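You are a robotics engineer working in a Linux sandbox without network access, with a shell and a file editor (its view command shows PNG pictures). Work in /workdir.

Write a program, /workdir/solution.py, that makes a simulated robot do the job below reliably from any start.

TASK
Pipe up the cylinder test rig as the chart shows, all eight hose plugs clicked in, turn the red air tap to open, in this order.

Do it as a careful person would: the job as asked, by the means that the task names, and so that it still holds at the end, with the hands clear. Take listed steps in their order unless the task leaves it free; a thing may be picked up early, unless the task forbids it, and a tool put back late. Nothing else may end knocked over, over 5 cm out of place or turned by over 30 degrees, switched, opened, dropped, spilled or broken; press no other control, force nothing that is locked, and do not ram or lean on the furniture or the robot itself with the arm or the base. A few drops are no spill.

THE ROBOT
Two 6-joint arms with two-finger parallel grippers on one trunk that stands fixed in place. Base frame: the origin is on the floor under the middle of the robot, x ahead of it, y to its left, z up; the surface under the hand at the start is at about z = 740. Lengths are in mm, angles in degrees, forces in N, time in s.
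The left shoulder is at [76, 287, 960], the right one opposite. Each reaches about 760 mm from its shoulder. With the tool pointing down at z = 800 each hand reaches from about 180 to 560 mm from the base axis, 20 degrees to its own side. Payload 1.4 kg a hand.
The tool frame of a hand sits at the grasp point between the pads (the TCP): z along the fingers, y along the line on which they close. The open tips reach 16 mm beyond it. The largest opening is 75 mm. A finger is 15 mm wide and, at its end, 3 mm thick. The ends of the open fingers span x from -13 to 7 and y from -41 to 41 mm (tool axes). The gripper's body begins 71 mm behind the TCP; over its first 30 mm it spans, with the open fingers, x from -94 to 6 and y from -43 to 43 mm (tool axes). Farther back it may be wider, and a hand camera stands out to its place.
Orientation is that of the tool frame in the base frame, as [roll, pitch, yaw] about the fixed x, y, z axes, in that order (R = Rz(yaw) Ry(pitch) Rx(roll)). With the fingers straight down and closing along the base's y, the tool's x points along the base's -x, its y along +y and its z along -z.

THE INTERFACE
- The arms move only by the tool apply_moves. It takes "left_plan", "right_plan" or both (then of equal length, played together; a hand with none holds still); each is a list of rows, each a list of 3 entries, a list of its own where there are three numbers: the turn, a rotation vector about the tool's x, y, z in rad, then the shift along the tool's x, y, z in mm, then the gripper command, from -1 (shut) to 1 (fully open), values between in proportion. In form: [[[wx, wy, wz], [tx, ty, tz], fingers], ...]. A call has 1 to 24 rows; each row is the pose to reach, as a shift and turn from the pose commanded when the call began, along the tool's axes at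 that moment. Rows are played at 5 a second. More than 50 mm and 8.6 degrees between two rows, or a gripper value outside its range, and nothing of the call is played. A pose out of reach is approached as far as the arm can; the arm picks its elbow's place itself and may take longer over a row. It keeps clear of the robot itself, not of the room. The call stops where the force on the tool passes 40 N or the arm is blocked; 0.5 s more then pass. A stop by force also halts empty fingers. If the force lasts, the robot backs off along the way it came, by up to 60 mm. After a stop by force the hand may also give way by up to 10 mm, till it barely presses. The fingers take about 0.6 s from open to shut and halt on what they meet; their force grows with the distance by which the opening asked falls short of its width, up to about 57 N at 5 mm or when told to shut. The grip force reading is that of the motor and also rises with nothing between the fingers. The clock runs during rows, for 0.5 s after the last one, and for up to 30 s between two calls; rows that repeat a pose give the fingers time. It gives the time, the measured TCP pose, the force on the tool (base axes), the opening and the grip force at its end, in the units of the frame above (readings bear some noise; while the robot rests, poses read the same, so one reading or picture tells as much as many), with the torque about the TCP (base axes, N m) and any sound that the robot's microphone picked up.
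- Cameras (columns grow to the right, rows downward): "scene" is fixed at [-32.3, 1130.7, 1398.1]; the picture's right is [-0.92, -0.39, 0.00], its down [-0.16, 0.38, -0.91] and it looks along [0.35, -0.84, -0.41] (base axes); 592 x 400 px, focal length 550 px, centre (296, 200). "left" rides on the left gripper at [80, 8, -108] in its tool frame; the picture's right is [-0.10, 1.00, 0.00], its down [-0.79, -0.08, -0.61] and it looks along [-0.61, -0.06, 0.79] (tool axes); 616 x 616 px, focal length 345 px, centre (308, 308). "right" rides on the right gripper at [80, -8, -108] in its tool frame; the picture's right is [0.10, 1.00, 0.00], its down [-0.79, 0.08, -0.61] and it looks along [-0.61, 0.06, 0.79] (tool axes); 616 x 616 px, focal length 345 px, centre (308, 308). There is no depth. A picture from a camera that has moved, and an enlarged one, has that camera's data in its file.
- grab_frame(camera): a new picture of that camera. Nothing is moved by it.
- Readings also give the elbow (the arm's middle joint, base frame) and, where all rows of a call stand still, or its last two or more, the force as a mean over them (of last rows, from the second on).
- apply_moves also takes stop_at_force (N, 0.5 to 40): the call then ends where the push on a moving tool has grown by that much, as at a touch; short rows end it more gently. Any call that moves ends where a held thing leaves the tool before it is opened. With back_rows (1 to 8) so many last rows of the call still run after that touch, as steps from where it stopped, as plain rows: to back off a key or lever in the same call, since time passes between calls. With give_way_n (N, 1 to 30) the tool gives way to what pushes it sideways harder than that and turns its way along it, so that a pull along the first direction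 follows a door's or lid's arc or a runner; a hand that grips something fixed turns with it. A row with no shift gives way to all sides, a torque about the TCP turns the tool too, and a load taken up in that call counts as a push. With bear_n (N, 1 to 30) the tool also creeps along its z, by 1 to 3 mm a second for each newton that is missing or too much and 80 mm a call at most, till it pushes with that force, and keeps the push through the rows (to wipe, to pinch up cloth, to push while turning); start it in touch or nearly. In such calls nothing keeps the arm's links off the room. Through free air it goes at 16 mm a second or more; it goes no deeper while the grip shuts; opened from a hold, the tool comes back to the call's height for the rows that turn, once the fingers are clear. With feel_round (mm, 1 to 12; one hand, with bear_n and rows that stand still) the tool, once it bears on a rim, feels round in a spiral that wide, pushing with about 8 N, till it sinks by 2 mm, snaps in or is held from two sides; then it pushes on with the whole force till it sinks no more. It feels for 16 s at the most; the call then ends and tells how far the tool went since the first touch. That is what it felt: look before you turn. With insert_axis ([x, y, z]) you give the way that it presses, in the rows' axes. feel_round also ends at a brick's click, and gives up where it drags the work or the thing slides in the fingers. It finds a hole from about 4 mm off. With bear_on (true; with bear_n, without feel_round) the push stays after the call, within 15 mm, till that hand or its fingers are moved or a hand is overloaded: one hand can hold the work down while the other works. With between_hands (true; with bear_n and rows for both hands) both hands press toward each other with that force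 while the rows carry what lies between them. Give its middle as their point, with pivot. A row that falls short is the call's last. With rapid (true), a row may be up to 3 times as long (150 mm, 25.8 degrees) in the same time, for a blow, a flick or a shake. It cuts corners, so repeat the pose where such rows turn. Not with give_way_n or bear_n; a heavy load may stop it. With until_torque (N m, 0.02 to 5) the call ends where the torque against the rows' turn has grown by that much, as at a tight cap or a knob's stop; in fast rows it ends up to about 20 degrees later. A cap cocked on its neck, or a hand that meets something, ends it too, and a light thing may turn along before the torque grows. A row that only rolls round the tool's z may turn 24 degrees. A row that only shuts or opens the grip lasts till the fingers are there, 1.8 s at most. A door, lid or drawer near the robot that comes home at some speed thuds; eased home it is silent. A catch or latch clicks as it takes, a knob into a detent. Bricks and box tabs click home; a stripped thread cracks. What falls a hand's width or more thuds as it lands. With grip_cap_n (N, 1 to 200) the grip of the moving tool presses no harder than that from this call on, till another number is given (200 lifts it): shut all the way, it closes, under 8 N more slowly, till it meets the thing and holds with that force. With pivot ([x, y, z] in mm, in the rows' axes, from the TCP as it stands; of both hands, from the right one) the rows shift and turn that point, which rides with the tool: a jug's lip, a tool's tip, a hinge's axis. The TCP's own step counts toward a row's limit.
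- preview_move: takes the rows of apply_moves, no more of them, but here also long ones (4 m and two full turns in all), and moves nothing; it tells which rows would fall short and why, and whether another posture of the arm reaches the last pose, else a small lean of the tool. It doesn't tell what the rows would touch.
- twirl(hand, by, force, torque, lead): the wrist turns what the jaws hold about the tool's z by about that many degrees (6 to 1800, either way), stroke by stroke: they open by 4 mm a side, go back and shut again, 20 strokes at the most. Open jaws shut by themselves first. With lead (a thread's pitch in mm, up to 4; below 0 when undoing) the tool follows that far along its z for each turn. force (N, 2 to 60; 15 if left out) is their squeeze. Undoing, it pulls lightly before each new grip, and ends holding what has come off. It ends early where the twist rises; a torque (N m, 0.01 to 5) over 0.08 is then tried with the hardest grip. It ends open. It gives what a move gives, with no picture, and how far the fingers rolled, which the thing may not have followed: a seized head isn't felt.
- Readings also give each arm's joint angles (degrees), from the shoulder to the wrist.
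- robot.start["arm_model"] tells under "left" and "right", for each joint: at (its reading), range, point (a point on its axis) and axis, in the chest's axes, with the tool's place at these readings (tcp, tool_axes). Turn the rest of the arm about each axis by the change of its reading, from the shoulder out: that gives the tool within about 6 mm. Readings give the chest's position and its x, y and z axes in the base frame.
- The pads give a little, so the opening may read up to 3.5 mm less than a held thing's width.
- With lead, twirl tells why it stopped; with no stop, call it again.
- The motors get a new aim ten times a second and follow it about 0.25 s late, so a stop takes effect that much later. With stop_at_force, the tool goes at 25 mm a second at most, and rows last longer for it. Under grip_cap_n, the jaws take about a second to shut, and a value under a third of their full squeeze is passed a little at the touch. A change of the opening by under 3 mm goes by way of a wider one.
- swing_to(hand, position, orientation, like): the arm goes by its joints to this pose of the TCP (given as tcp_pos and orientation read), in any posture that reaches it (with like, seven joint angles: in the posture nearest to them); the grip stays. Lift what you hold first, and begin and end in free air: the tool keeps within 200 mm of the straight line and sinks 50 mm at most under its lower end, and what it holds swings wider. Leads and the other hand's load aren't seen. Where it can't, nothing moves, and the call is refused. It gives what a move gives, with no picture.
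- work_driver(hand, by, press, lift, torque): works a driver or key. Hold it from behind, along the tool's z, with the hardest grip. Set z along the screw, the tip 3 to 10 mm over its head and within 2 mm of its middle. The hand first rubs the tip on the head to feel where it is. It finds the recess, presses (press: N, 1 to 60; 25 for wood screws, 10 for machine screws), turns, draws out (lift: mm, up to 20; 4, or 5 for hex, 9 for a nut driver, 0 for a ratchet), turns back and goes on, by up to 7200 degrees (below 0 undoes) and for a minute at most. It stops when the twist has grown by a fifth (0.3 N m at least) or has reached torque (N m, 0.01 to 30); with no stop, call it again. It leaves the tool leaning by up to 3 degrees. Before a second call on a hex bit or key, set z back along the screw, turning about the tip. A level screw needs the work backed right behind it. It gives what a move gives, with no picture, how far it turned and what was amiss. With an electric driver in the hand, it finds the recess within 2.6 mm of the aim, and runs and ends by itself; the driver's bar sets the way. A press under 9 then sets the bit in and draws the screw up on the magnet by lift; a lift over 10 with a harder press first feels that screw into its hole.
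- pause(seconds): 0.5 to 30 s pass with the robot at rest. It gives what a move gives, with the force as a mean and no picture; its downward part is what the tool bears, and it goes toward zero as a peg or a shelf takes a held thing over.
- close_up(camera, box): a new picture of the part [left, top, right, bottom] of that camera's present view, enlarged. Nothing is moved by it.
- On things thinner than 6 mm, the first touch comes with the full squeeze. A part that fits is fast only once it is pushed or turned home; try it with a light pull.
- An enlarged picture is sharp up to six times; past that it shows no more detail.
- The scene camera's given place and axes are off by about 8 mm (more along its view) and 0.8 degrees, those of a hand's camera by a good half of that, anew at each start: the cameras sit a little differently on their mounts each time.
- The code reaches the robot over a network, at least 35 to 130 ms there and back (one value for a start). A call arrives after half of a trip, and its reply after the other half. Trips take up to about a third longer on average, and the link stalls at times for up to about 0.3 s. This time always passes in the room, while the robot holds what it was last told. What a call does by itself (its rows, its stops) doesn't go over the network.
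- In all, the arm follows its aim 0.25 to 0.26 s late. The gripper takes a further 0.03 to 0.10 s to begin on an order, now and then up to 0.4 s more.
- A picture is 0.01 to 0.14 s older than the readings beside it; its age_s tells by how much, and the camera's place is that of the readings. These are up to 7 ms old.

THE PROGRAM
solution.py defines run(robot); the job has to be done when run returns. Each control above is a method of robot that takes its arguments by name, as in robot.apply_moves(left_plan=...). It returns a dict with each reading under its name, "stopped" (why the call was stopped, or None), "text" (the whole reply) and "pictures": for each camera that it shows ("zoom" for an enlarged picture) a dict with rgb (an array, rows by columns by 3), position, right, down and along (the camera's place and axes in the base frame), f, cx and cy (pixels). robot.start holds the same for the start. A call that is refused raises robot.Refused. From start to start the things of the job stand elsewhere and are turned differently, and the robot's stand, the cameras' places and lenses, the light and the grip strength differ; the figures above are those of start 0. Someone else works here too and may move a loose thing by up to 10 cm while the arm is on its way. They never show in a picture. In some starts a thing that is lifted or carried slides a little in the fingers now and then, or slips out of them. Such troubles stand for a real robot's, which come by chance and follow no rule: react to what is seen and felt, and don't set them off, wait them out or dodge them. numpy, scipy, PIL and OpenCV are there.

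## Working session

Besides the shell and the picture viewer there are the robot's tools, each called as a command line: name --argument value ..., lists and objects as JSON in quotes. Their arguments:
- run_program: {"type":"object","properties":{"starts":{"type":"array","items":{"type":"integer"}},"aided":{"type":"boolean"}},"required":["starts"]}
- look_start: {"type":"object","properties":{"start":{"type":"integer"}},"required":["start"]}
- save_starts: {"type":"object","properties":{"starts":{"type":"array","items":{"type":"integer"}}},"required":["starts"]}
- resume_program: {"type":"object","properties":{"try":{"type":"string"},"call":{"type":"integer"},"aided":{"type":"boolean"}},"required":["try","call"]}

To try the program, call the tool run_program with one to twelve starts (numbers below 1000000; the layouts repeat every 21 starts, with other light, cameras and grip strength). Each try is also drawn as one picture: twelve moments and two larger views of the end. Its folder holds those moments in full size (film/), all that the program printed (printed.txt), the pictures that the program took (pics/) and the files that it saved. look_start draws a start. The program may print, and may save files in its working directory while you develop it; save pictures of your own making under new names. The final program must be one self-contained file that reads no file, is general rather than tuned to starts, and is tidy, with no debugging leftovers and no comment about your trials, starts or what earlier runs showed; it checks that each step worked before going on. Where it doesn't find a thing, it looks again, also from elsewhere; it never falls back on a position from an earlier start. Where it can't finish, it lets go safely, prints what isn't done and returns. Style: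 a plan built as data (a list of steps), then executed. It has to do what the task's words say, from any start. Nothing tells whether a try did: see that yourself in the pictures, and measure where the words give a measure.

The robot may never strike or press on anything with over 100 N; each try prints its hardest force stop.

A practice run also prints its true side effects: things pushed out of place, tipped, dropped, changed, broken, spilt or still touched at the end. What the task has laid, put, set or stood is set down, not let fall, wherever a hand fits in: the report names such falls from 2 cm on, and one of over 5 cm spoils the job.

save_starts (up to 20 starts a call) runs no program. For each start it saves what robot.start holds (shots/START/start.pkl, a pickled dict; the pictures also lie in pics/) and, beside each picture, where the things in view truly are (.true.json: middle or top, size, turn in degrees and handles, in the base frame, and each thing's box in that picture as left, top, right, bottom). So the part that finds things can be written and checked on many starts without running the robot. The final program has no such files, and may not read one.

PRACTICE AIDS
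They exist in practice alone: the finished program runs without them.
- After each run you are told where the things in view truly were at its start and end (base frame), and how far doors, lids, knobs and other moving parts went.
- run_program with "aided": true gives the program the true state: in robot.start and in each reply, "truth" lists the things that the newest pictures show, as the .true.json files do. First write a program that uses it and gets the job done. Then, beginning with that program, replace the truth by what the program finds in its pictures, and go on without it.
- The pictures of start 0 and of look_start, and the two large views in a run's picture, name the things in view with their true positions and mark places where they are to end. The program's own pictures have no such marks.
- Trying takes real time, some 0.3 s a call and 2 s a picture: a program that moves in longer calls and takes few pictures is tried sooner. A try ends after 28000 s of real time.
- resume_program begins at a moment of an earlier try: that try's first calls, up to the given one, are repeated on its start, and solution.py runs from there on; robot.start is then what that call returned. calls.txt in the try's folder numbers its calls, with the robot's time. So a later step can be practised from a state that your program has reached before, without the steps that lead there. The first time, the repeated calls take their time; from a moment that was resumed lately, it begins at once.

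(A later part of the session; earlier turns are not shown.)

```bash
cd /workdir && cat src/c_plug.py src/d_hand.py
```

```text
# ---------------------------------------------------------------- plugs in a picture

def ramp(values, low, high):
    return np.clip((values - low) / (high - low), 0, 1).astype(np.float32)


def colour_maps(rgb, scale):
    """How much each pixel looks like brass, steel or a hose, at scale pixels per mm."""
    smooth = blur(rgb, max(0.6, 0.15 * scale))
    r, g, b = np.moveaxis(smooth, 2, 0)
    amber = 0.4 * r + 0.6 * g
    warmth = (amber - b) / (amber + b + 20)
    warm = ramp(warmth, 0.04, 0.15) * ramp(g / (r + 1), 0.45, 0.6)
    disc = cv2.getStructuringElement(cv2.MORPH_ELLIPSE, (int(min(4.5 * scale, 15)) * 2 + 1,) * 2)
    warm = np.maximum(warm, cv2.morphologyEx(warm, cv2.MORPH_CLOSE, disc) * ramp(r, 170, 210))
    return {"warm": warm, "brass": warm * (1 - 0.9 * ramp(warmth, 0.44, 0.58) * ramp(r, 90, 140)),
            "yellow": warm * ramp(warmth, 0.3, 0.46), "blue": ramp(-warmth, 0.25, 0.38),
            "steel": ramp(warmth, -0.25, -0.14) * ramp(r / (g + 1), 0.76, 0.9) * (1 - warm),
            "edges": np.dstack([12 * np.sqrt(smooth + 4), 100 * np.minimum(warmth, 0.3)])}


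class Plug:
    """What is known of a plug: its hexagon's middle, its axis toward the hose, the doubt."""

    def __init__(self, colour, middle, axis, doubt, score=0.0):
        self.colour, self.middle, self.axis = colour, np.asarray(middle, float), axis
        self.doubt, self.score = doubt, score

    def at(self, s):
        return self.middle + np.multiply.outer(s, self.axis)

    def changed(self, by, doubt):
        return Plug(self.colour, self.middle + by[:3], unit(self.axis + by[3:6]), doubt, self.score)

    def loosened(self, shift, degrees):
        return self.changed(np.zeros(6), self.doubt + spread(shift, degrees))

    def carried(self, p, R):
        """The same plug in a frame in which its present frame has the pose p, R."""
        both = np.kron(np.eye(2), R)
        return Plug(self.colour, p + R @ self.middle, R @ self.axis,
                    both @ self.doubt @ both.T, self.score)


def spread(shift, degrees):
    return np.diag(np.r_[np.ones(3) * shift, np.ones(3) * np.radians(degrees)] ** 2)


def grid(along, across):
    return np.array([(s, w) for s in along for w in across], float)


# Patches of a plug's picture (mm along, across), the map they show or don't, their weight.
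PATCHES = [
    (grid((-12.5, -7, -1, 3, 7), (-5.3, -2, 2, 5.3)), "brass", True, 4.0),
    (grid((-11, -5, 1, 7), (-10, 10)), "warm", False, 1.5),
    (grid((-18.5, -22), (-5.5, 0, 5.5)), "warm", False, 1.5),
    (grid((-19, -21, -23, -25), (-1, 1)), "steel", True, 0.7),
    (grid((17, 21), (-7.5, 7.5)), "warm", False, 0.7),
    (grid((12, 14.5), (-2.5, 0, 2.5)), "hose", True, 2.0),
    (grid((18, 21, 24, 27), (0,)), "hose", True, 0.8),
]


def likeness(maps, view, colour, states):
    """From 0 to 1: how much the picture looks like plugs in these states (middle, axis)."""
    middle, axis = states[:, :3], states[:, 3:]
    side = unit(np.cross(axis, view.t - middle) + 1e-9)
    uv = view.pixels(middle)
    along, across = view.pixels(middle + axis) - uv, view.pixels(middle + side) - uv
    total = 0
    for points, name, wanted, weight in PATCHES:
        at = uv[:, None] + points[:, :1] * along[:, None] + points[:, 1:] * across[:, None]
        share = sample(maps[colour if name == "hose" else name], at).mean(1)
        total = total + weight * np.log(0.05 + 0.95 * (share if wanted else 1 - share))
    return np.exp(total / sum(patch[3] for patch in PATCHES))


def search_near(maps, view, prior, uv):
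    """The plug that the prior allows and that best matches the picture near a pixel."""
    random = np.random.default_rng(0)
    firm, mean = np.linalg.inv(prior.doubt), np.r_[prior.middle, prior.axis]
    near = np.linalg.inv(prior.doubt[:3, :3] + 9 * np.eye(3))
    ray = view.ray(uv)
    reach = ray @ near @ (prior.middle - view.t) / (ray @ near @ ray)
    spot = view.t + reach * ray
    if reach < 60 or (spot - prior.middle) @ near @ (spot - prior.middle) > 16:
        return None
    place = np.linalg.inv(firm[:3, :3] + (np.eye(3) - 0.999 * np.outer(ray, ray)) / 4)
    axes = unit(random.multivariate_normal(prior.axis, 2 * prior.doubt[3:, 3:], 1200))
    slides = random.uniform(-7, 7, (1200, 1)) * (np.trace(prior.doubt[:3, :3]) > 40)
    start = place @ (firm[:3, :3] @ (prior.middle - spot)) + spot
    states = np.c_[random.multivariate_normal(start, place, 1200) + slides * axes, axes]
    for _ in range(5):
        scores = likeness(maps, view, prior.colour, states)
        merit = scores - 0.004 * np.einsum("ni,ij,nj->n", states - mean, firm, states - mean)
        order = np.argsort(-merit)[:40]
        best = states[order][states[order, 3:] @ states[order[0], 3:] > 0.6]
        states = random.multivariate_normal(best.mean(0), 1.5 * np.cov(best.T, ddof=0)
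                                            + spread(0.4, 2.5), 300)
        states[:, 3:] = unit(states[:, 3:])
    return Plug(prior.colour, best[:, :3].mean(0), unit(best[:, 3:].mean(0)), prior.doubt,
                scores[order[0]])


def outline(plug, eye, roll, gripped):
    """The visible edges of a plug: points on them, their directions, which are the hexagon's."""
    side = unit(np.cross(plug.axis, eye - plug.middle))
    axes = np.array([side, np.cross(side, plug.axis), plug.axis])
    bits = []
    for s, count in RIMS:
        radius = PROFILE[np.abs(PROFILE[:, 0] - s).argmin(), 1]
        bits += [(radius * np.cos(a), radius * np.sin(a), s, -np.sin(a), np.cos(a), 0, 0)
                 for a in (np.arange(count) + 0.5) * 2 * np.pi / count]
    for s in FLANKS:
        radius, wider = np.interp([s, s + 0.1], *PROFILE.T)
        bits += [(sign * radius, 0, s, sign * (wider - radius), 0, 0.1, 0) for sign in (-1, 1)]
    corners = [HEX_R * np.array([np.cos(a), np.sin(a)]) for a in roll + np.arange(7) * np.pi / 3]
    for a, b in zip(corners, corners[1:]):
        bits += [(*a, s, 0, 0, 1, 1) for s in (-9.5, -8, -4, 0, 4, 7.5)]
        bits += [(*(a + part * (b - a)), s, *(b - a), 0, 1)
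                 for part in (0.14, 0.38, 0.62, 0.86) for s in (HEX_FRONT, HEX_REAR)]
    bits = np.array(bits)
    X, sight = bits[:, :3], unit(axes @ (eye - plug.middle) - bits[:, :3])
    passed = X + sight * np.array([0.5, 1.2, 2.5, 4, 6, 9, 12])[:, None, None]
    solid = np.interp(passed[..., 2], *PROFILE.T, left=0, right=0)
    seen = (np.hypot(passed[..., 0], passed[..., 1]) > solid - 0.15).all(0)
    seen &= ~((bits[:, 6] > 0) & (bits[:, 5] > 0) & (X[:, 1] < -0.5))
    seen &= np.linalg.norm(np.cross(unit(bits[:, 3:6]), sight), axis=1) > 0.5
    if gripped:
        seen &= (X[:, 2] < -7) | (np.abs(X[:, 0]) < 5.6)
    outline.local = bits[seen]
    return plug.middle + X[seen] @ axes, unit(bits[seen, 3:6]) @ axes, bits[seen, 6]


def fit_outline(maps, view, prior, plug, roll, gripped, reaches):
    """Fits a plug's edges to a picture, beginning at plug; tells how well they then lie."""
    scale = view.f / view.depth(plug.middle)
    firm = np.diag([0.0] * 6 + [25.0])
    firm[:6, :6] = np.linalg.inv(prior.doubt)
    firm[3:6, 3:6] += 1e3 * np.outer(plug.axis, plug.axis)
    aim = prior.axis if prior.axis.any() else unit(np.linalg.solve(firm[3:6, 3:6], plug.axis))
    for reach in reaches:
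        X, along, angular = outline(plug, view.t, roll, gripped)
        uv, normal = view.edge_normals(X, along, along)
        misses, strength = find_edges(maps["edges"], uv, normal, max(reach * scale, 1.5), 2,
                                      max(0.5, 0.1 * scale))
        found = (strength > 0) & view.shows(uv)
        slope = edge_slopes(view, X, normal)
        twist = np.cross(X - plug.middle, slope)
        J = np.c_[slope, np.cross(twist, plug.axis), -angular * (twist @ plug.axis)][found]
        tolerance = max(0.2 * reach * scale, 0.35)
        step, information = robust_step(J, misses[found], tolerance, 2 * tolerance, firm,
                                        np.r_[prior.middle - plug.middle, aim - plug.axis, 0])
        plug, roll = plug.changed(step, np.linalg.inv(information + firm)[:6, :6]), roll + step[6]
    agreed = np.tanh(strength[found] / 8) / (1 + ((misses[found] - J @ step) / (1.5 * tolerance)) ** 2)
    fit_outline.last = outline.local[found], misses[found] - J @ step, strength[found], slope[found], X[found]
    return agreed.sum() / len(X), plug, roll


def find_plugs(view, prior, distance, gripped=False):
    """The plugs in a view that agree with a prior, the likeliest first."""
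    scale = view.f / distance
    maps = colour_maps(view.rgb, scale)
    solid = (blur(maps["brass"], 0.9 * scale) > 0.5).astype(np.uint8)
    radius = cv2.distanceTransform(solid, cv2.DIST_L2, 5)
    rough, plugs = [], []
    for _ in range(40):
        _, size, _, uv = cv2.minMaxLoc(radius)
        if size < 2.6 * scale:
            break
        cv2.circle(radius, uv, int(1.8 * size) + 1, 0, -1)
        rough.append(search_near(maps, view, prior, np.array(uv, float)))
    for plug in sorted(filter(None, rough), key=lambda p: -p.score):
        ray = unit(plug.middle - view.t)
        if plug.score < 0.55 or any(np.linalg.norm(np.cross(ray, other.middle - view.t)) < 11
                                    for other in plugs):
            continue
        toward = unit(ray - ray @ plug.axis * plug.axis)
        tilts = [by for by in (0, -0.18, 0.18, -0.4, 0.4, -0.7, 0.7)
                 if by ** 2 <= 4 * toward @ prior.doubt[3:, 3:] @ toward]
        fits = [fit_outline(maps, view, prior, plug.changed(np.r_[0, 0, 0, by * toward], None),
                            roll, gripped, (2.5, 1.6, 1.0))
                for by in tilts for roll in np.radians([30, 10, 50])]
        share, fitted, _ = max((fit_outline(maps, view, prior, *fit[1:], gripped, (1.2, 0.8, 0.6, 0.6))
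                                for fit in sorted(fits, key=lambda fit: -fit[0])[:3]),
                               key=lambda fit: fit[0])
        alike = {colour: likeness(maps, view, colour, np.r_[fitted.middle, fitted.axis][None])[0]
                 for colour in ("blue", "yellow")}
        if max(alike, key=alike.get) == prior.colour:
            fitted.parts = plug.score, share
            fitted.score = plug.score * share ** 0.5
            plugs.append(fitted)
    return sorted(plugs, key=lambda p: -p.score)


def lying_plugs(view, colour):
    """The plugs of a colour that lie on the table in a view."""
    anywhere = Plug(colour, [-100, 100, TABLE_Z + 8], np.zeros(3),
                    spread([300, 400, 2], [60, 60, 4]))
    return find_plugs(view, anywhere, 1.1 * (view.t[2] - TABLE_Z))
# ---------------------------------------------------------------- a hand and its camera

class Setback(Exception):
    """A step didn't work out as planned."""


def picture_axes(picture):
    return turn(turn_vector(np.array([picture[k] for k in ("right", "down", "along")]).T))


def find_fingertips(pictures):
    """The pixels of both open fingertips: the dark that stays while the background moves."""
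    grey = np.max([blur(rgb.max(2), 0.6) for rgb in pictures], 0)[220:360, 160:460]
    grey = cv2.resize(grey, None, fx=4, fy=4, interpolation=cv2.INTER_CUBIC)
    dark = grey < 0.6 * np.percentile(grey, 8) + 0.4 * np.median(grey[:100])
    dark = cv2.morphologyEx(dark.astype(np.uint8), cv2.MORPH_OPEN, np.ones((5, 5)))
    count, labels, stats, _ = cv2.connectedComponentsWithStats(dark)
    tips = []
    for k in sorted(range(1, count), key=lambda k: -stats[k, cv2.CC_STAT_AREA])[:2]:
        top = stats[k, cv2.CC_STAT_TOP]
        column = np.nonzero(labels[top:top + 20] == k)[1].mean()
        tips.append(((column + 0.5) / 4 + 159.5, top / 4 + 219.5))
    return np.array(sorted(tips))


class Hand:
    """An arm, moved in the rig's frame. Its errors are learned from pictures of the rig."""

    # Joint offsets, turn and shift of the shoulder, turn and shift of the camera.
    DOUBT = np.r_[[2.5] * 6, np.radians([1, 1, 5]), 300, 300, 6, np.radians([0.5] * 3), [4] * 3]
    # How far each joint trails its command, and over how long a way that builds up (degrees).
    PLAY = np.array([0.22, 0.55, 0.35, 0.35, 0.3, 0.28])
    ONSET = np.array([0.22, 0.14, 0.12, 0.4, 0.35, 0.25])
    # How stiffly each joint holds its command, in N m per radian.
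    STIFFNESS = np.array([80.0, 80, 80, 10, 10, 10])

    def __init__(self, robot, side):
        start = robot.start
        self.robot, self.side, self.sign = robot, side, 1 if side == "left" else -1
        self.chain = Chain(start["arm_model"][side], np.array(start["chest position"]))
        self.read(start)
        self.command, self.trend, self.grip = self.q, np.zeros(6), 1.0
        p, R = self.chain.pose(self.q)
        picture = start["pictures"][side]
        self.mount = R.T @ picture_axes(picture), R.T @ (picture["position"] - p)
        self.errors, self.sightings, self.fingertips = np.zeros(18), [], None
        self.gains, self.held = np.ones(3), None
        self.home = np.array([20.0 * self.sign, 20, 85, 50, 90, 0])

    def read(self, reply):
        value = lambda name: np.array(reply[f"{self.side}_{name}"], float)
        R = Rotation.from_euler("xyz", value("orientation"), degrees=True).as_matrix()
        self.q = self.chain.solve(value("tcp_pos"), R, value("joint angles")[self.chain.used],
                                  margin=-5)[0]
        self.opening, self.force, self.reply = value("opening"), value("force"), reply

    # What the joint readings mean.

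    def pose(self, q=None, errors=None):
        errors = self.errors if errors is None else errors
        p, R = self.chain.pose((self.q if q is None else q) + errors[:6])
        base, shoulder = turn(errors[6:9]), self.chain.points[0]
        return base @ (p - shoulder) + shoulder + errors[9:12], base @ R

    def joints(self, p, R, near=None, margin=1.0):
        """The joint readings at which the tool has a pose, or None if it can't have it."""
        base, shoulder = turn(self.errors[6:9]), self.chain.points[0]
        q, miss = self.chain.solve(base.T @ (p - shoulder - self.errors[9:12]) + shoulder,
                                   base.T @ R, self.q if near is None else near,
                                   margin, self.errors[:6])
        return q if miss < 0.5 else None

    def stance(self, ahead, aside, height, lean):
        """The joint readings for a place before the robot, so far to the hand's own side."""
        place = np.array([ahead, self.sign * aside, height], float)
        return self.chain.solve(place, attitude(0, lean), self.home, margin=2)[0]

    def camera_on_tool(self, errors=None):
        errors = self.errors if errors is None else errors
        return turn(errors[12:15]) @ self.mount[0], self.mount[1] + errors[15:]

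    def camera(self, q=None, errors=None):
        (p, R), (axes, place) = self.pose(q, errors), self.camera_on_tool(errors)
        return R @ axes, p + R @ place

    def learn(self):
        """Fits the errors to all sightings of the rig and of the fingertips."""
        def misses(scaled):
            errors, parts = scaled * self.DOUBT, [scaled]
            for q, R, t, weight in self.sightings:
                axes, place = self.camera(q, errors)
                parts.append(weight @ np.r_[cv2.Rodrigues(axes @ R.T)[0][:, 0], place - t])
            if self.fingertips:
                picture, half, seen = self.fingertips
                tips = np.array([[5.6, -half, 16], [5.6, half, 16]])
                off = View(picture, *self.camera_on_tool(errors)).pixels(tips) - seen
                parts += [off.mean(0) / 0.6, (off[1] - off[0]) / [1.5, 0.6]]
            return np.concatenate(parts)
        fit = least_squares(misses, self.errors / self.DOUBT, loss="soft_l1", f_scale=2,
                            max_nfev=12, ftol=1e-3)
        self.errors = fit.x * self.DOUBT

    # Looking.

    def look(self):
        """A new picture. Where it shows the rig, the hand learns from it."""
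        picture = self.robot.grab_frame(camera=self.side)["pictures"][self.side]
        view = View(picture, *self.camera())
        settled = len(self.sightings) >= 4
        starts = [view] if settled else RIG.guesses(view, 35)
        fits = [RIG.fit(start, (6, 4, 3, 2, 2), *((0.4, 2.5) if settled else (2, 10)))
                for start in starts]
        fitted, agreeing, information = max(fits, key=lambda fit: fit[1], default=(view, 0, 0))
        view.agreeing = agreeing
        if agreeing >= (60 if settled else 130):
            self.gains = RIG.white(fitted) if agreeing > 130 else self.gains
            self.sight(fitted, information)
            view.R, view.t = self.camera()
        view.rgb = view.rgb * self.gains.astype(np.float32)
        return view

    def sight(self, view, information):
        doubt = np.linalg.inv(information + 1e-6 * np.eye(6))
        doubt += np.diag([np.radians(0.12) ** 2] * 3 + [0.5 ** 2] * 3)
        weight = np.linalg.inv(np.linalg.cholesky(doubt))
        self.sightings = self.sightings[:8] + self.sightings[8:][-16:]
        self.sightings.append((self.q, view.R, view.t, weight))
        self.learn()

    def zoom(self, view, X, size):
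        """An enlarged part of the present view, so many mm wide around a point."""
        half = int(np.clip(size / 2 * view.f / view.depth(X), 52, 300))
        u, v = (int(c) for c in np.clip(view.pixels(X), half, len(view.rgb) - half))
        picture = self.robot.close_up(camera=self.side, box=[u - half, v - half, u + half, v + half])
        near = View(picture["pictures"]["zoom"], view.R, view.t)
        near.rgb = near.rgb * self.gains.astype(np.float32)
        return near

    # Moving.

    def play(self, commands):
        """Plays joint commands as rows; tells whether all of them ran."""
        ends = [self.command] + commands
        commands = [q for a, b in zip(ends, ends[1:]) for q in self.sweep(b, 40, a)]
        for first in range(0, len(commands), 24):
            batch = commands[first:first + 24]
            p0, R0 = self.chain.pose(self.command)
            rows = [[turn_vector(R0.T @ R).tolist(), (R0.T @ (p - p0)).tolist(), self.grip]
                    for p, R in map(self.chain.pose, batch)]
            self.read(self.robot.apply_moves(**{f"{self.side}_plan": rows}))
            self.command = batch[-1]
            if self.reply["stopped"] or "out of reach" in self.reply["text"]:
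                self.command, self.trend = self.q, np.zeros(6)
                return False
        return True

    def follow(self, way, rest=1):
        """Goes through joint readings, taking up each joint's play where it turns back."""
        lead, before, commands = self.command - self.q - self.trend * self.PLAY, self.q, []
        for q in way:
            change = np.where(np.abs(q - before) > 0.03, q - before, 0)
            self.trend, before = np.clip(self.trend + change / self.ONSET, -1, 1), q
            commands.append(q + lead + self.trend * self.PLAY)
        if not self.play(commands + commands[-1:] * rest):
            raise Setback(self.reply["stopped"] or f"the {self.side} hand fell short")

    def line(self, p, R, step=30.0, begin=None):
        """Joint readings along a straight way to a pose, or None if it leaves the reach."""
        q = self.q if begin is None else begin
        p0, R0 = self.pose(q)
        by = turn_vector(R0.T @ R)
        count = int(apart(p0, R0, p, R) / step) + 1
        way = []
        for part in np.arange(1, count + 1) / count:
            q = self.joints(p0 + part * (p - p0), R0 @ turn(part * by), q)
            if q is None:
                return None
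            way.append(q)
        return way

    def sweep(self, goal, step=30.0, begin=None):
        """Joint readings along the way on which all joints turn evenly to the goal."""
        q = self.q if begin is None else begin
        pieces = 1 + int(np.abs(goal - q).max() / 10)
        poses = [self.chain.pose(q + part * (goal - q)) for part in np.linspace(0, 1, pieces + 1)]
        longest = max(apart(*a, *b) for a, b in zip(poses, poses[1:]))
        count = int(pieces * longest / step) + 1
        return [q + part * (goal - q) for part in np.arange(1, count + 1) / count]

    def move(self, p, R=None, step=30.0):
        way = self.line(p, self.pose()[1] if R is None else R, step)
        if way is None:
            raise Setback(f"the {self.side} hand can't reach there")
        self.follow(way)

    def settle(self, p, R, within=0.8, tries=4):
        """Nudges the tool till it reads a pose closely."""
        for _ in range(tries):
            now, axes = self.pose()
            if np.linalg.norm(p - now) + 40 * np.linalg.norm(turn_vector(R @ axes.T)) < within + 0.4:
                break
            self.move(p, R)

    def spring(self, point, force, torque=np.zeros(3)):
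        """By how much the joints' commands must lead for a force at a point of the tool."""
        p, R, points, axes = self.chain.links(self.q + self.errors[:6])
        moments = np.cross(axes, p + R @ point - points) @ force / 1000 + axes @ torque
        return np.degrees(moments / self.STIFFNESS)

    def relax(self):
        """Takes back whatever the hand presses or pulls with."""
        self.play([self.q] * 2)
        self.trend = np.zeros(6)

    def set_fingers(self, opening):
        grip = float(np.clip(opening / 37.5 - 1, -1, 1))
        if grip != self.grip:
            self.grip = grip
            self.play([self.command] * 3)


def viewpoint(hand, target, yaw, lean, distance, above=20):
    """The tool pose at which the camera sees a target so many degrees off its fingers' side."""
    R, angle = attitude(yaw, lean), np.radians(37.6 - above)
    way = np.array([-np.sin(angle), 0, np.cos(angle)])
    return target - R @ (distance * way + hand.mount[1]), R


def find_rig(hand):
    """Searches the table before the robot for the rig; tells whether it was found."""
    picture = hand.robot.grab_frame(camera=hand.side)["pictures"][hand.side]
    R, t = hand.camera(errors=np.zeros(18))
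    best = None, 130, None
    for x in (480, 580, 380):
        for y in (-100, 0, -200, 100, -300):
            for guess in RIG.guesses(View(picture, R, t - [x, y, 0]), 35)[:2]:
                best = max(best, RIG.fit(guess, (6, 4, 3, 2, 2), 2, 40), key=lambda fit: fit[1])
            if best[1] > 200:
                break
        if best[1] > 200:
            break
    if best[0] is None:
        return False
    hand.errors[9:11] = (best[0].t - t)[:2]
    hand.sight(best[0], best[2])
    return True
```

```bash
cd /workdir && cat src/e_room.py src/f_grip.py
```

```text
# ---------------------------------------------------------------- keeping clear

def gripper_balls(hand, opening):
    """Balls (x, y, z, radius) in the tool's frame that stand for the gripper and its camera."""
    balls = [(x, side * (opening / 2 + y), z, 1)
             for z, back in ((16, -4), (8, -11), (-2, -21), (-17, -32), (-34, -46), (-55, -98))
             for x in np.linspace(6, back, 2 + (6 - back) // 20)
             for y in (1, 2 + 0.35 * (16 - z)) for side in (-1, 1)]
    balls += [(x, y, -76, 10) for x in np.linspace(-90, -3, 5) for y in np.linspace(-36, 36, 4)]
    balls += [(-44, 0, z, 31) for z in range(-110, -200, -25)] + [(-44, 0, -230, 55)]
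    balls += [(x, 0, -124, 6) for x in range(0, 70, 15)] + [(86, 8 * hand.sign, -120, 16)]
    return np.array(balls, float)


def arch(one, other):
    """Balls around a hose whose plugs stand upright with their middles at two places."""
    a, b, t = one + PLUG_REAR * UP, other + PLUG_REAR * UP, np.linspace(0, 1, 15)[:, None]
    height = 1.86 * np.sqrt(max(HOSE_LENGTH ** 2 - (b - a) @ (b - a), 0))
    line = a + (b - a) * t * t * (3 - 2 * t) + height * t * (1 - t) * UP
    return np.c_[line, 6 + 16 * np.sin(np.pi * t)]


class Room:
    """What a hand keeps clear of: hard things, and the hoses that stand on the rig."""

    # Table, the rig's plate, tap, the tray and its parts, the neighbouring table.
    BOXES = np.r_[RIG.blocks, [[-280, -900, 600, 400, 900, TABLE_Z],
                               [-190, -34, 700, 25, 263, PLATE_Z], [-26, -26, 780, 26, 26, 809],
                               [-225, -490, 700, 45, -305, 755], [-200, -470, 700, 30, -335, 795],
                               [-400, 525, 600, 400, 900, 800]]]

    def __init__(self):
        self.seated, self.hoses = [], {}

    def hard_gap(self, balls):
        plugs = [np.r_[socket(port) - [8, 8, 0], socket(port) + [8, 8, 33]] for port in self.seated]
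        boxes, X = np.vstack([self.BOXES] + plugs), balls[:, :3]
        out = np.maximum(boxes[:, :3] - X[:, None], X[:, None] - boxes[:, 3:])
        gaps = (np.linalg.norm(np.maximum(out, 0), axis=2) + np.minimum(out.max(2), 0)).min(1)
        chart = np.maximum((X - [50, 0, TABLE_Z]) @ [-0.82, 0, 0.57], np.abs(X[:, 1] - 117) - 220)
        return (np.minimum(gaps, chart) - balls[:, 3]).min()

    def soft_gap(self, balls):
        hoses = np.vstack([[0, 0, 0, 0], *self.hoses.values()])
        return (cdist(balls[:, :3], hoses[:, :3]) - balls[:, 3:] - hoses[:, 3]).min()

    def allows(self, hand, p, R, opening, gap=2.0):
        """Whether the gripper fits in at a pose and the arm reaches it."""
        return (self.hard_gap(placed(gripper_balls(hand, opening), p, R)) > gap
                and hand.joints(p, R, hand.home, margin=2) is not None)

    def shortfall(self, hand, way, trailing):
        """By how much a way passes nearer to things than it should."""
        shape, poses = gripper_balls(hand, hand.opening), [hand.pose(q) for q in way]
        if hand.held:
            shape = np.r_[shape, np.c_[hand.held.at(np.array([-20.0, -5, 10])), [7, 8, 8]]]
        gaps = []
        for p, R in poses:
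            balls = placed(shape, p, R)
            if trailing:
                hanging = p + np.outer((20, 45, 75), -UP) + 52 * trailing * R[:, 1]
                hanging[:, 2] = np.maximum(hanging[:, 2], TABLE_Z + 40)
                balls = np.r_[balls, np.c_[hanging, [12] * 3]]
            gaps.append((self.hard_gap(balls), self.soft_gap(balls)))
        gaps, wanted = np.array(gaps), 20
        for end in (0, -1):
            away = np.array([[np.linalg.norm(p - poses[end][0])] for p, _ in poses])
            wanted = np.minimum(wanted, gaps[end] - 2 + 0.25 * away)
        return np.maximum(wanted - gaps, 0).max(0) @ [1, 0.25]


def placed(balls, p, R):
    return np.c_[p + balls[:, :3] @ R.T, balls[:, 3]]


def ways(hand, goal):
    """Ways to the joint readings of a goal: straight, and over higher or nearer corners."""
    def exits(q):
        p, R = hand.pose(q)
        shifts = (60 * UP, 130 * UP, 200 * UP, 60 * UP - 70 * EX, 150 * UP - 70 * EX)
        lines = [[]] + [hand.line(p + shift, R, begin=q) for shift in shifts]
        return [[q] + line for line in lines if line is not None]
    for out, into in itertools.product(exits(hand.q), exits(goal)):
        for corners in ([out[-1], into[-1]], [out[-1], hand.stance(300, 200, 1050, 20), into[-1]]):
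            across = [q for a, b in zip(corners, corners[1:]) for q in hand.sweep(b, begin=a)]
            yield out + across + into[-2::-1]


def travel(hand, p, R, trailing=0):
    """Goes to a pose by a clear way; a hose's other end may hang on the trailing side."""
    goal = hand.joints(p, R, hand.home)
    if goal is None:
        raise Setback(f"the {hand.side} hand can't reach there")
    least, best = 15, None
    for way in sorted(ways(hand, goal), key=len):
        shortfall = ROOM.shortfall(hand, way, trailing)
        if shortfall < least - 0.5:
            least, best = shortfall, way
        if least < 0.5:
            break
    if best is None:
        raise Setback(f"the {hand.side} hand has no clear way")
    hand.follow(best[1:])


ROOM = Room()
# ---------------------------------------------------------------- handling a plug

AROUND_PLUG, ON_PLUG = 34.0, 13.0


def heading(yaw):
    return np.array([np.cos(np.radians(yaw)), np.sin(np.radians(yaw)), 0])


def frame(axis, facing):
    side = unit(np.cross(axis, facing))
    return np.c_[axis, np.cross(side, axis), side]


def pose_for(held, middle, axis, facing):
    """The tool pose that gives a held plug a place and axis, the fingers facing one way."""
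    R = frame(axis, facing) @ frame(held.axis, UP).T
    return middle - R @ held.middle, R


def over_socket(held, port, yaw, height, shift=0.0):
    """The tool pose with the held plug upright, its tip at a height over a socket."""
    return pose_for(held, socket(port) + (height - PLUG_TIP) * UP + shift, UP, heading(yaw))


def socket_yaw(hand, held, port, yaws):
    """The first heading from which the hand can put a held plug into a socket, if any."""
    return next((yaw for yaw in yaws if all(
        ROOM.allows(hand, *over_socket(held, port, yaw, height), AROUND_PLUG)
        for height in (-SEAT_DEPTH, 30))), None)


def grips(hand, plug, facings, slants):
    """The ways to take a plug: how it would lie in the fingers, and which way they face.

    The slant is the angle from the fingers' direction to the plug's tip.
    """
    for facing, slant in itertools.product(facings, np.radians(slants)):
        for depth in (8, 10, 11.5, 13, 14.5) if abs(unit(facing) @ plug.axis) < 0.8 else ():
            held = Plug(plug.colour, [-2, 0, depth], -np.array([np.sin(slant), 0, np.cos(slant)]),
                        spread([1.5, 0.4, 1.5], 2))
            p, R = pose_for(held, plug.middle, plug.axis, facing)
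            if all(ROOM.allows(hand, p - back * R[:, 2], R, AROUND_PLUG) for back in (0, 20, 45)):
                yield held, facing
                break


def loose_plugs(hand, view, prior, size):
    """The plugs that agree with a prior in an enlarged part of the view, but no seated ones."""
    near = hand.zoom(view, prior.middle, size)
    return [plug for plug in find_plugs(near, prior, near.depth(prior.middle))
            if plug.score > 0.5 and all(np.linalg.norm(np.cross(
                unit(plug.middle - view.t), seat(port) - view.t)) > 10 for port in ROOM.seated)]


def take(hand, plug, held, facing):
    """Grips a plug. One that is taken from above gets a last look from close by."""
    hand.set_fingers(AROUND_PLUG)
    p, R = pose_for(held, plug.middle, plug.axis, facing)
    travel(hand, p - 45 * R[:, 2], R)
    if facing @ UP < -0.5:
        prior = Plug(plug.colour, plug.middle, plug.axis, spread([8, 8, 1.5], [10, 10, 3]))
        plugs = loose_plugs(hand, hand.look(), prior, 110)
        if not plugs:
            raise Setback(f"the {plug.colour} plug is no longer where it was seen")
        plug = plugs[0]
        p, R = pose_for(held, plug.middle, plug.axis, facing)
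    hand.move(p - 22 * R[:, 2], R, step=15)
    hand.settle(p - 22 * R[:, 2], R, within=2)
    hand.move(p, R, step=7)
    hand.settle(p, R, within=1.2, tries=2)
    p, R = hand.pose()
    hand.set_fingers(0)
    if abs(hand.opening - ON_PLUG) > 2.5:
        raise Setback(f"the fingers shut to {hand.opening:.0f} mm instead of on a plug")
    found = plug.carried(-R.T @ p, R.T)
    hand.held = Plug(plug.colour, found.middle * [1, 0, 1], unit(found.axis * [1, 0, 1]),
                     held.doubt)


def look_at_held(hand):
    """Measures how the held plug lies in the fingers, where it may have slid or turned."""
    held = hand.held
    view = hand.look()
    p, R = hand.pose()
    near = hand.zoom(view, p + R @ held.middle, 85)
    near.R, near.t = hand.camera_on_tool()
    prior = Plug(held.colour, held.middle * [1, 0, 1], held.axis,
                 spread([6, 0.8, 6], [22, 1.5, 22]))
    plugs = find_plugs(near, prior, near.depth(held.middle), gripped=True)
    if not plugs or plugs[0].score < 0.65:
        raise Setback(f"the {held.colour} plug doesn't sit well in the fingers")
    hand.held = plugs[0]


def press_in(hand, port):
    """Lowers the held plug and, if it finds the hole, presses it home; tells whether it holds."""
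    tip, (p, R), above = hand.held.at(PLUG_TIP), hand.pose(), hand.q
    start, lead = p + R @ tip, hand.command - hand.q - hand.trend * hand.PLAY

    def depth():
        now, axes = hand.pose()
        return SOCKET_Z - (now + axes @ tip)[2]

    def push(to, force):
        q = hand.joints(p + (SOCKET_Z - to - start[2]) * UP, R, margin=0)
        if q is None:
            raise Setback(f"socket {port} is out of reach")
        play = np.clip(3 * (q - above), -hand.PLAY, hand.PLAY)
        return q + lead + play + hand.spring(tip, -force * UP)

    def ease(command):
        hand.play([(hand.command + command) / 2, command])
        return "snap" in str(hand.reply.get("heard"))

    hand.play([push(-1, 0), push(1, 0), push(3, 0), push(4, 2), push(4, 4), push(4, 4)])
    holds = False
    if 2.5 < depth() < 10:
        clicked = any(ease(push(min(depth() + 1, SEAT_DEPTH + 1), force))
                      for force in np.arange(7, 27, 2.4))
        ease(push(SEAT_DEPTH, 0))
        for force in (5,) if clicked else (5, 10, 15):
            ease(push(min(depth() - 2, SEAT_DEPTH - 3), -force))
        holds = depth() > SEAT_DEPTH - (5 if clicked else 8)
    ease(push(SEAT_DEPTH if holds else -6, 0))
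    hand.trend = np.zeros(6)
    return holds


def plug_in(hand, port, yaws):
    """Clicks the held plug, which is above a socket, into it and lets it go."""
    for ahead, aside in ((0, 0), (2.5, 0), (-2.5, 0), (0, 2.5), (0, -2.5), (5, 0), (-5, 0)):
        look_at_held(hand)
        yaw = socket_yaw(hand, hand.held, port, yaws)
        if yaw is None:
            raise Setback(f"the {hand.held.colour} plug has turned in the fingers")
        shift = ahead * heading(yaw) + aside * heading(yaw + 90)
        hand.move(*over_socket(hand.held, port, yaw, 12, shift), step=12)
        hand.move(*over_socket(hand.held, port, yaw, 4, shift), step=5)
        hand.settle(*over_socket(hand.held, port, yaw, 4, shift))
        if press_in(hand, port):
            ROOM.seated.append(port)
            return release(hand, -heading(yaw) + 0.5 * UP)
        hand.move(*over_socket(hand.held, port, yaw, 25), step=10)
    raise Setback(f"the {hand.held.colour} plug doesn't click into {port}")


def release(hand, away):
    """Opens the fingers and draws them off the plug."""
    hand.held = None
    hand.set_fingers(AROUND_PLUG)
    p, R = hand.pose()
    for distance in (30, 70):
        way = hand.line(p + distance * unit(away), R, step=15)
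        if way:
            hand.follow(way, rest=0)
```

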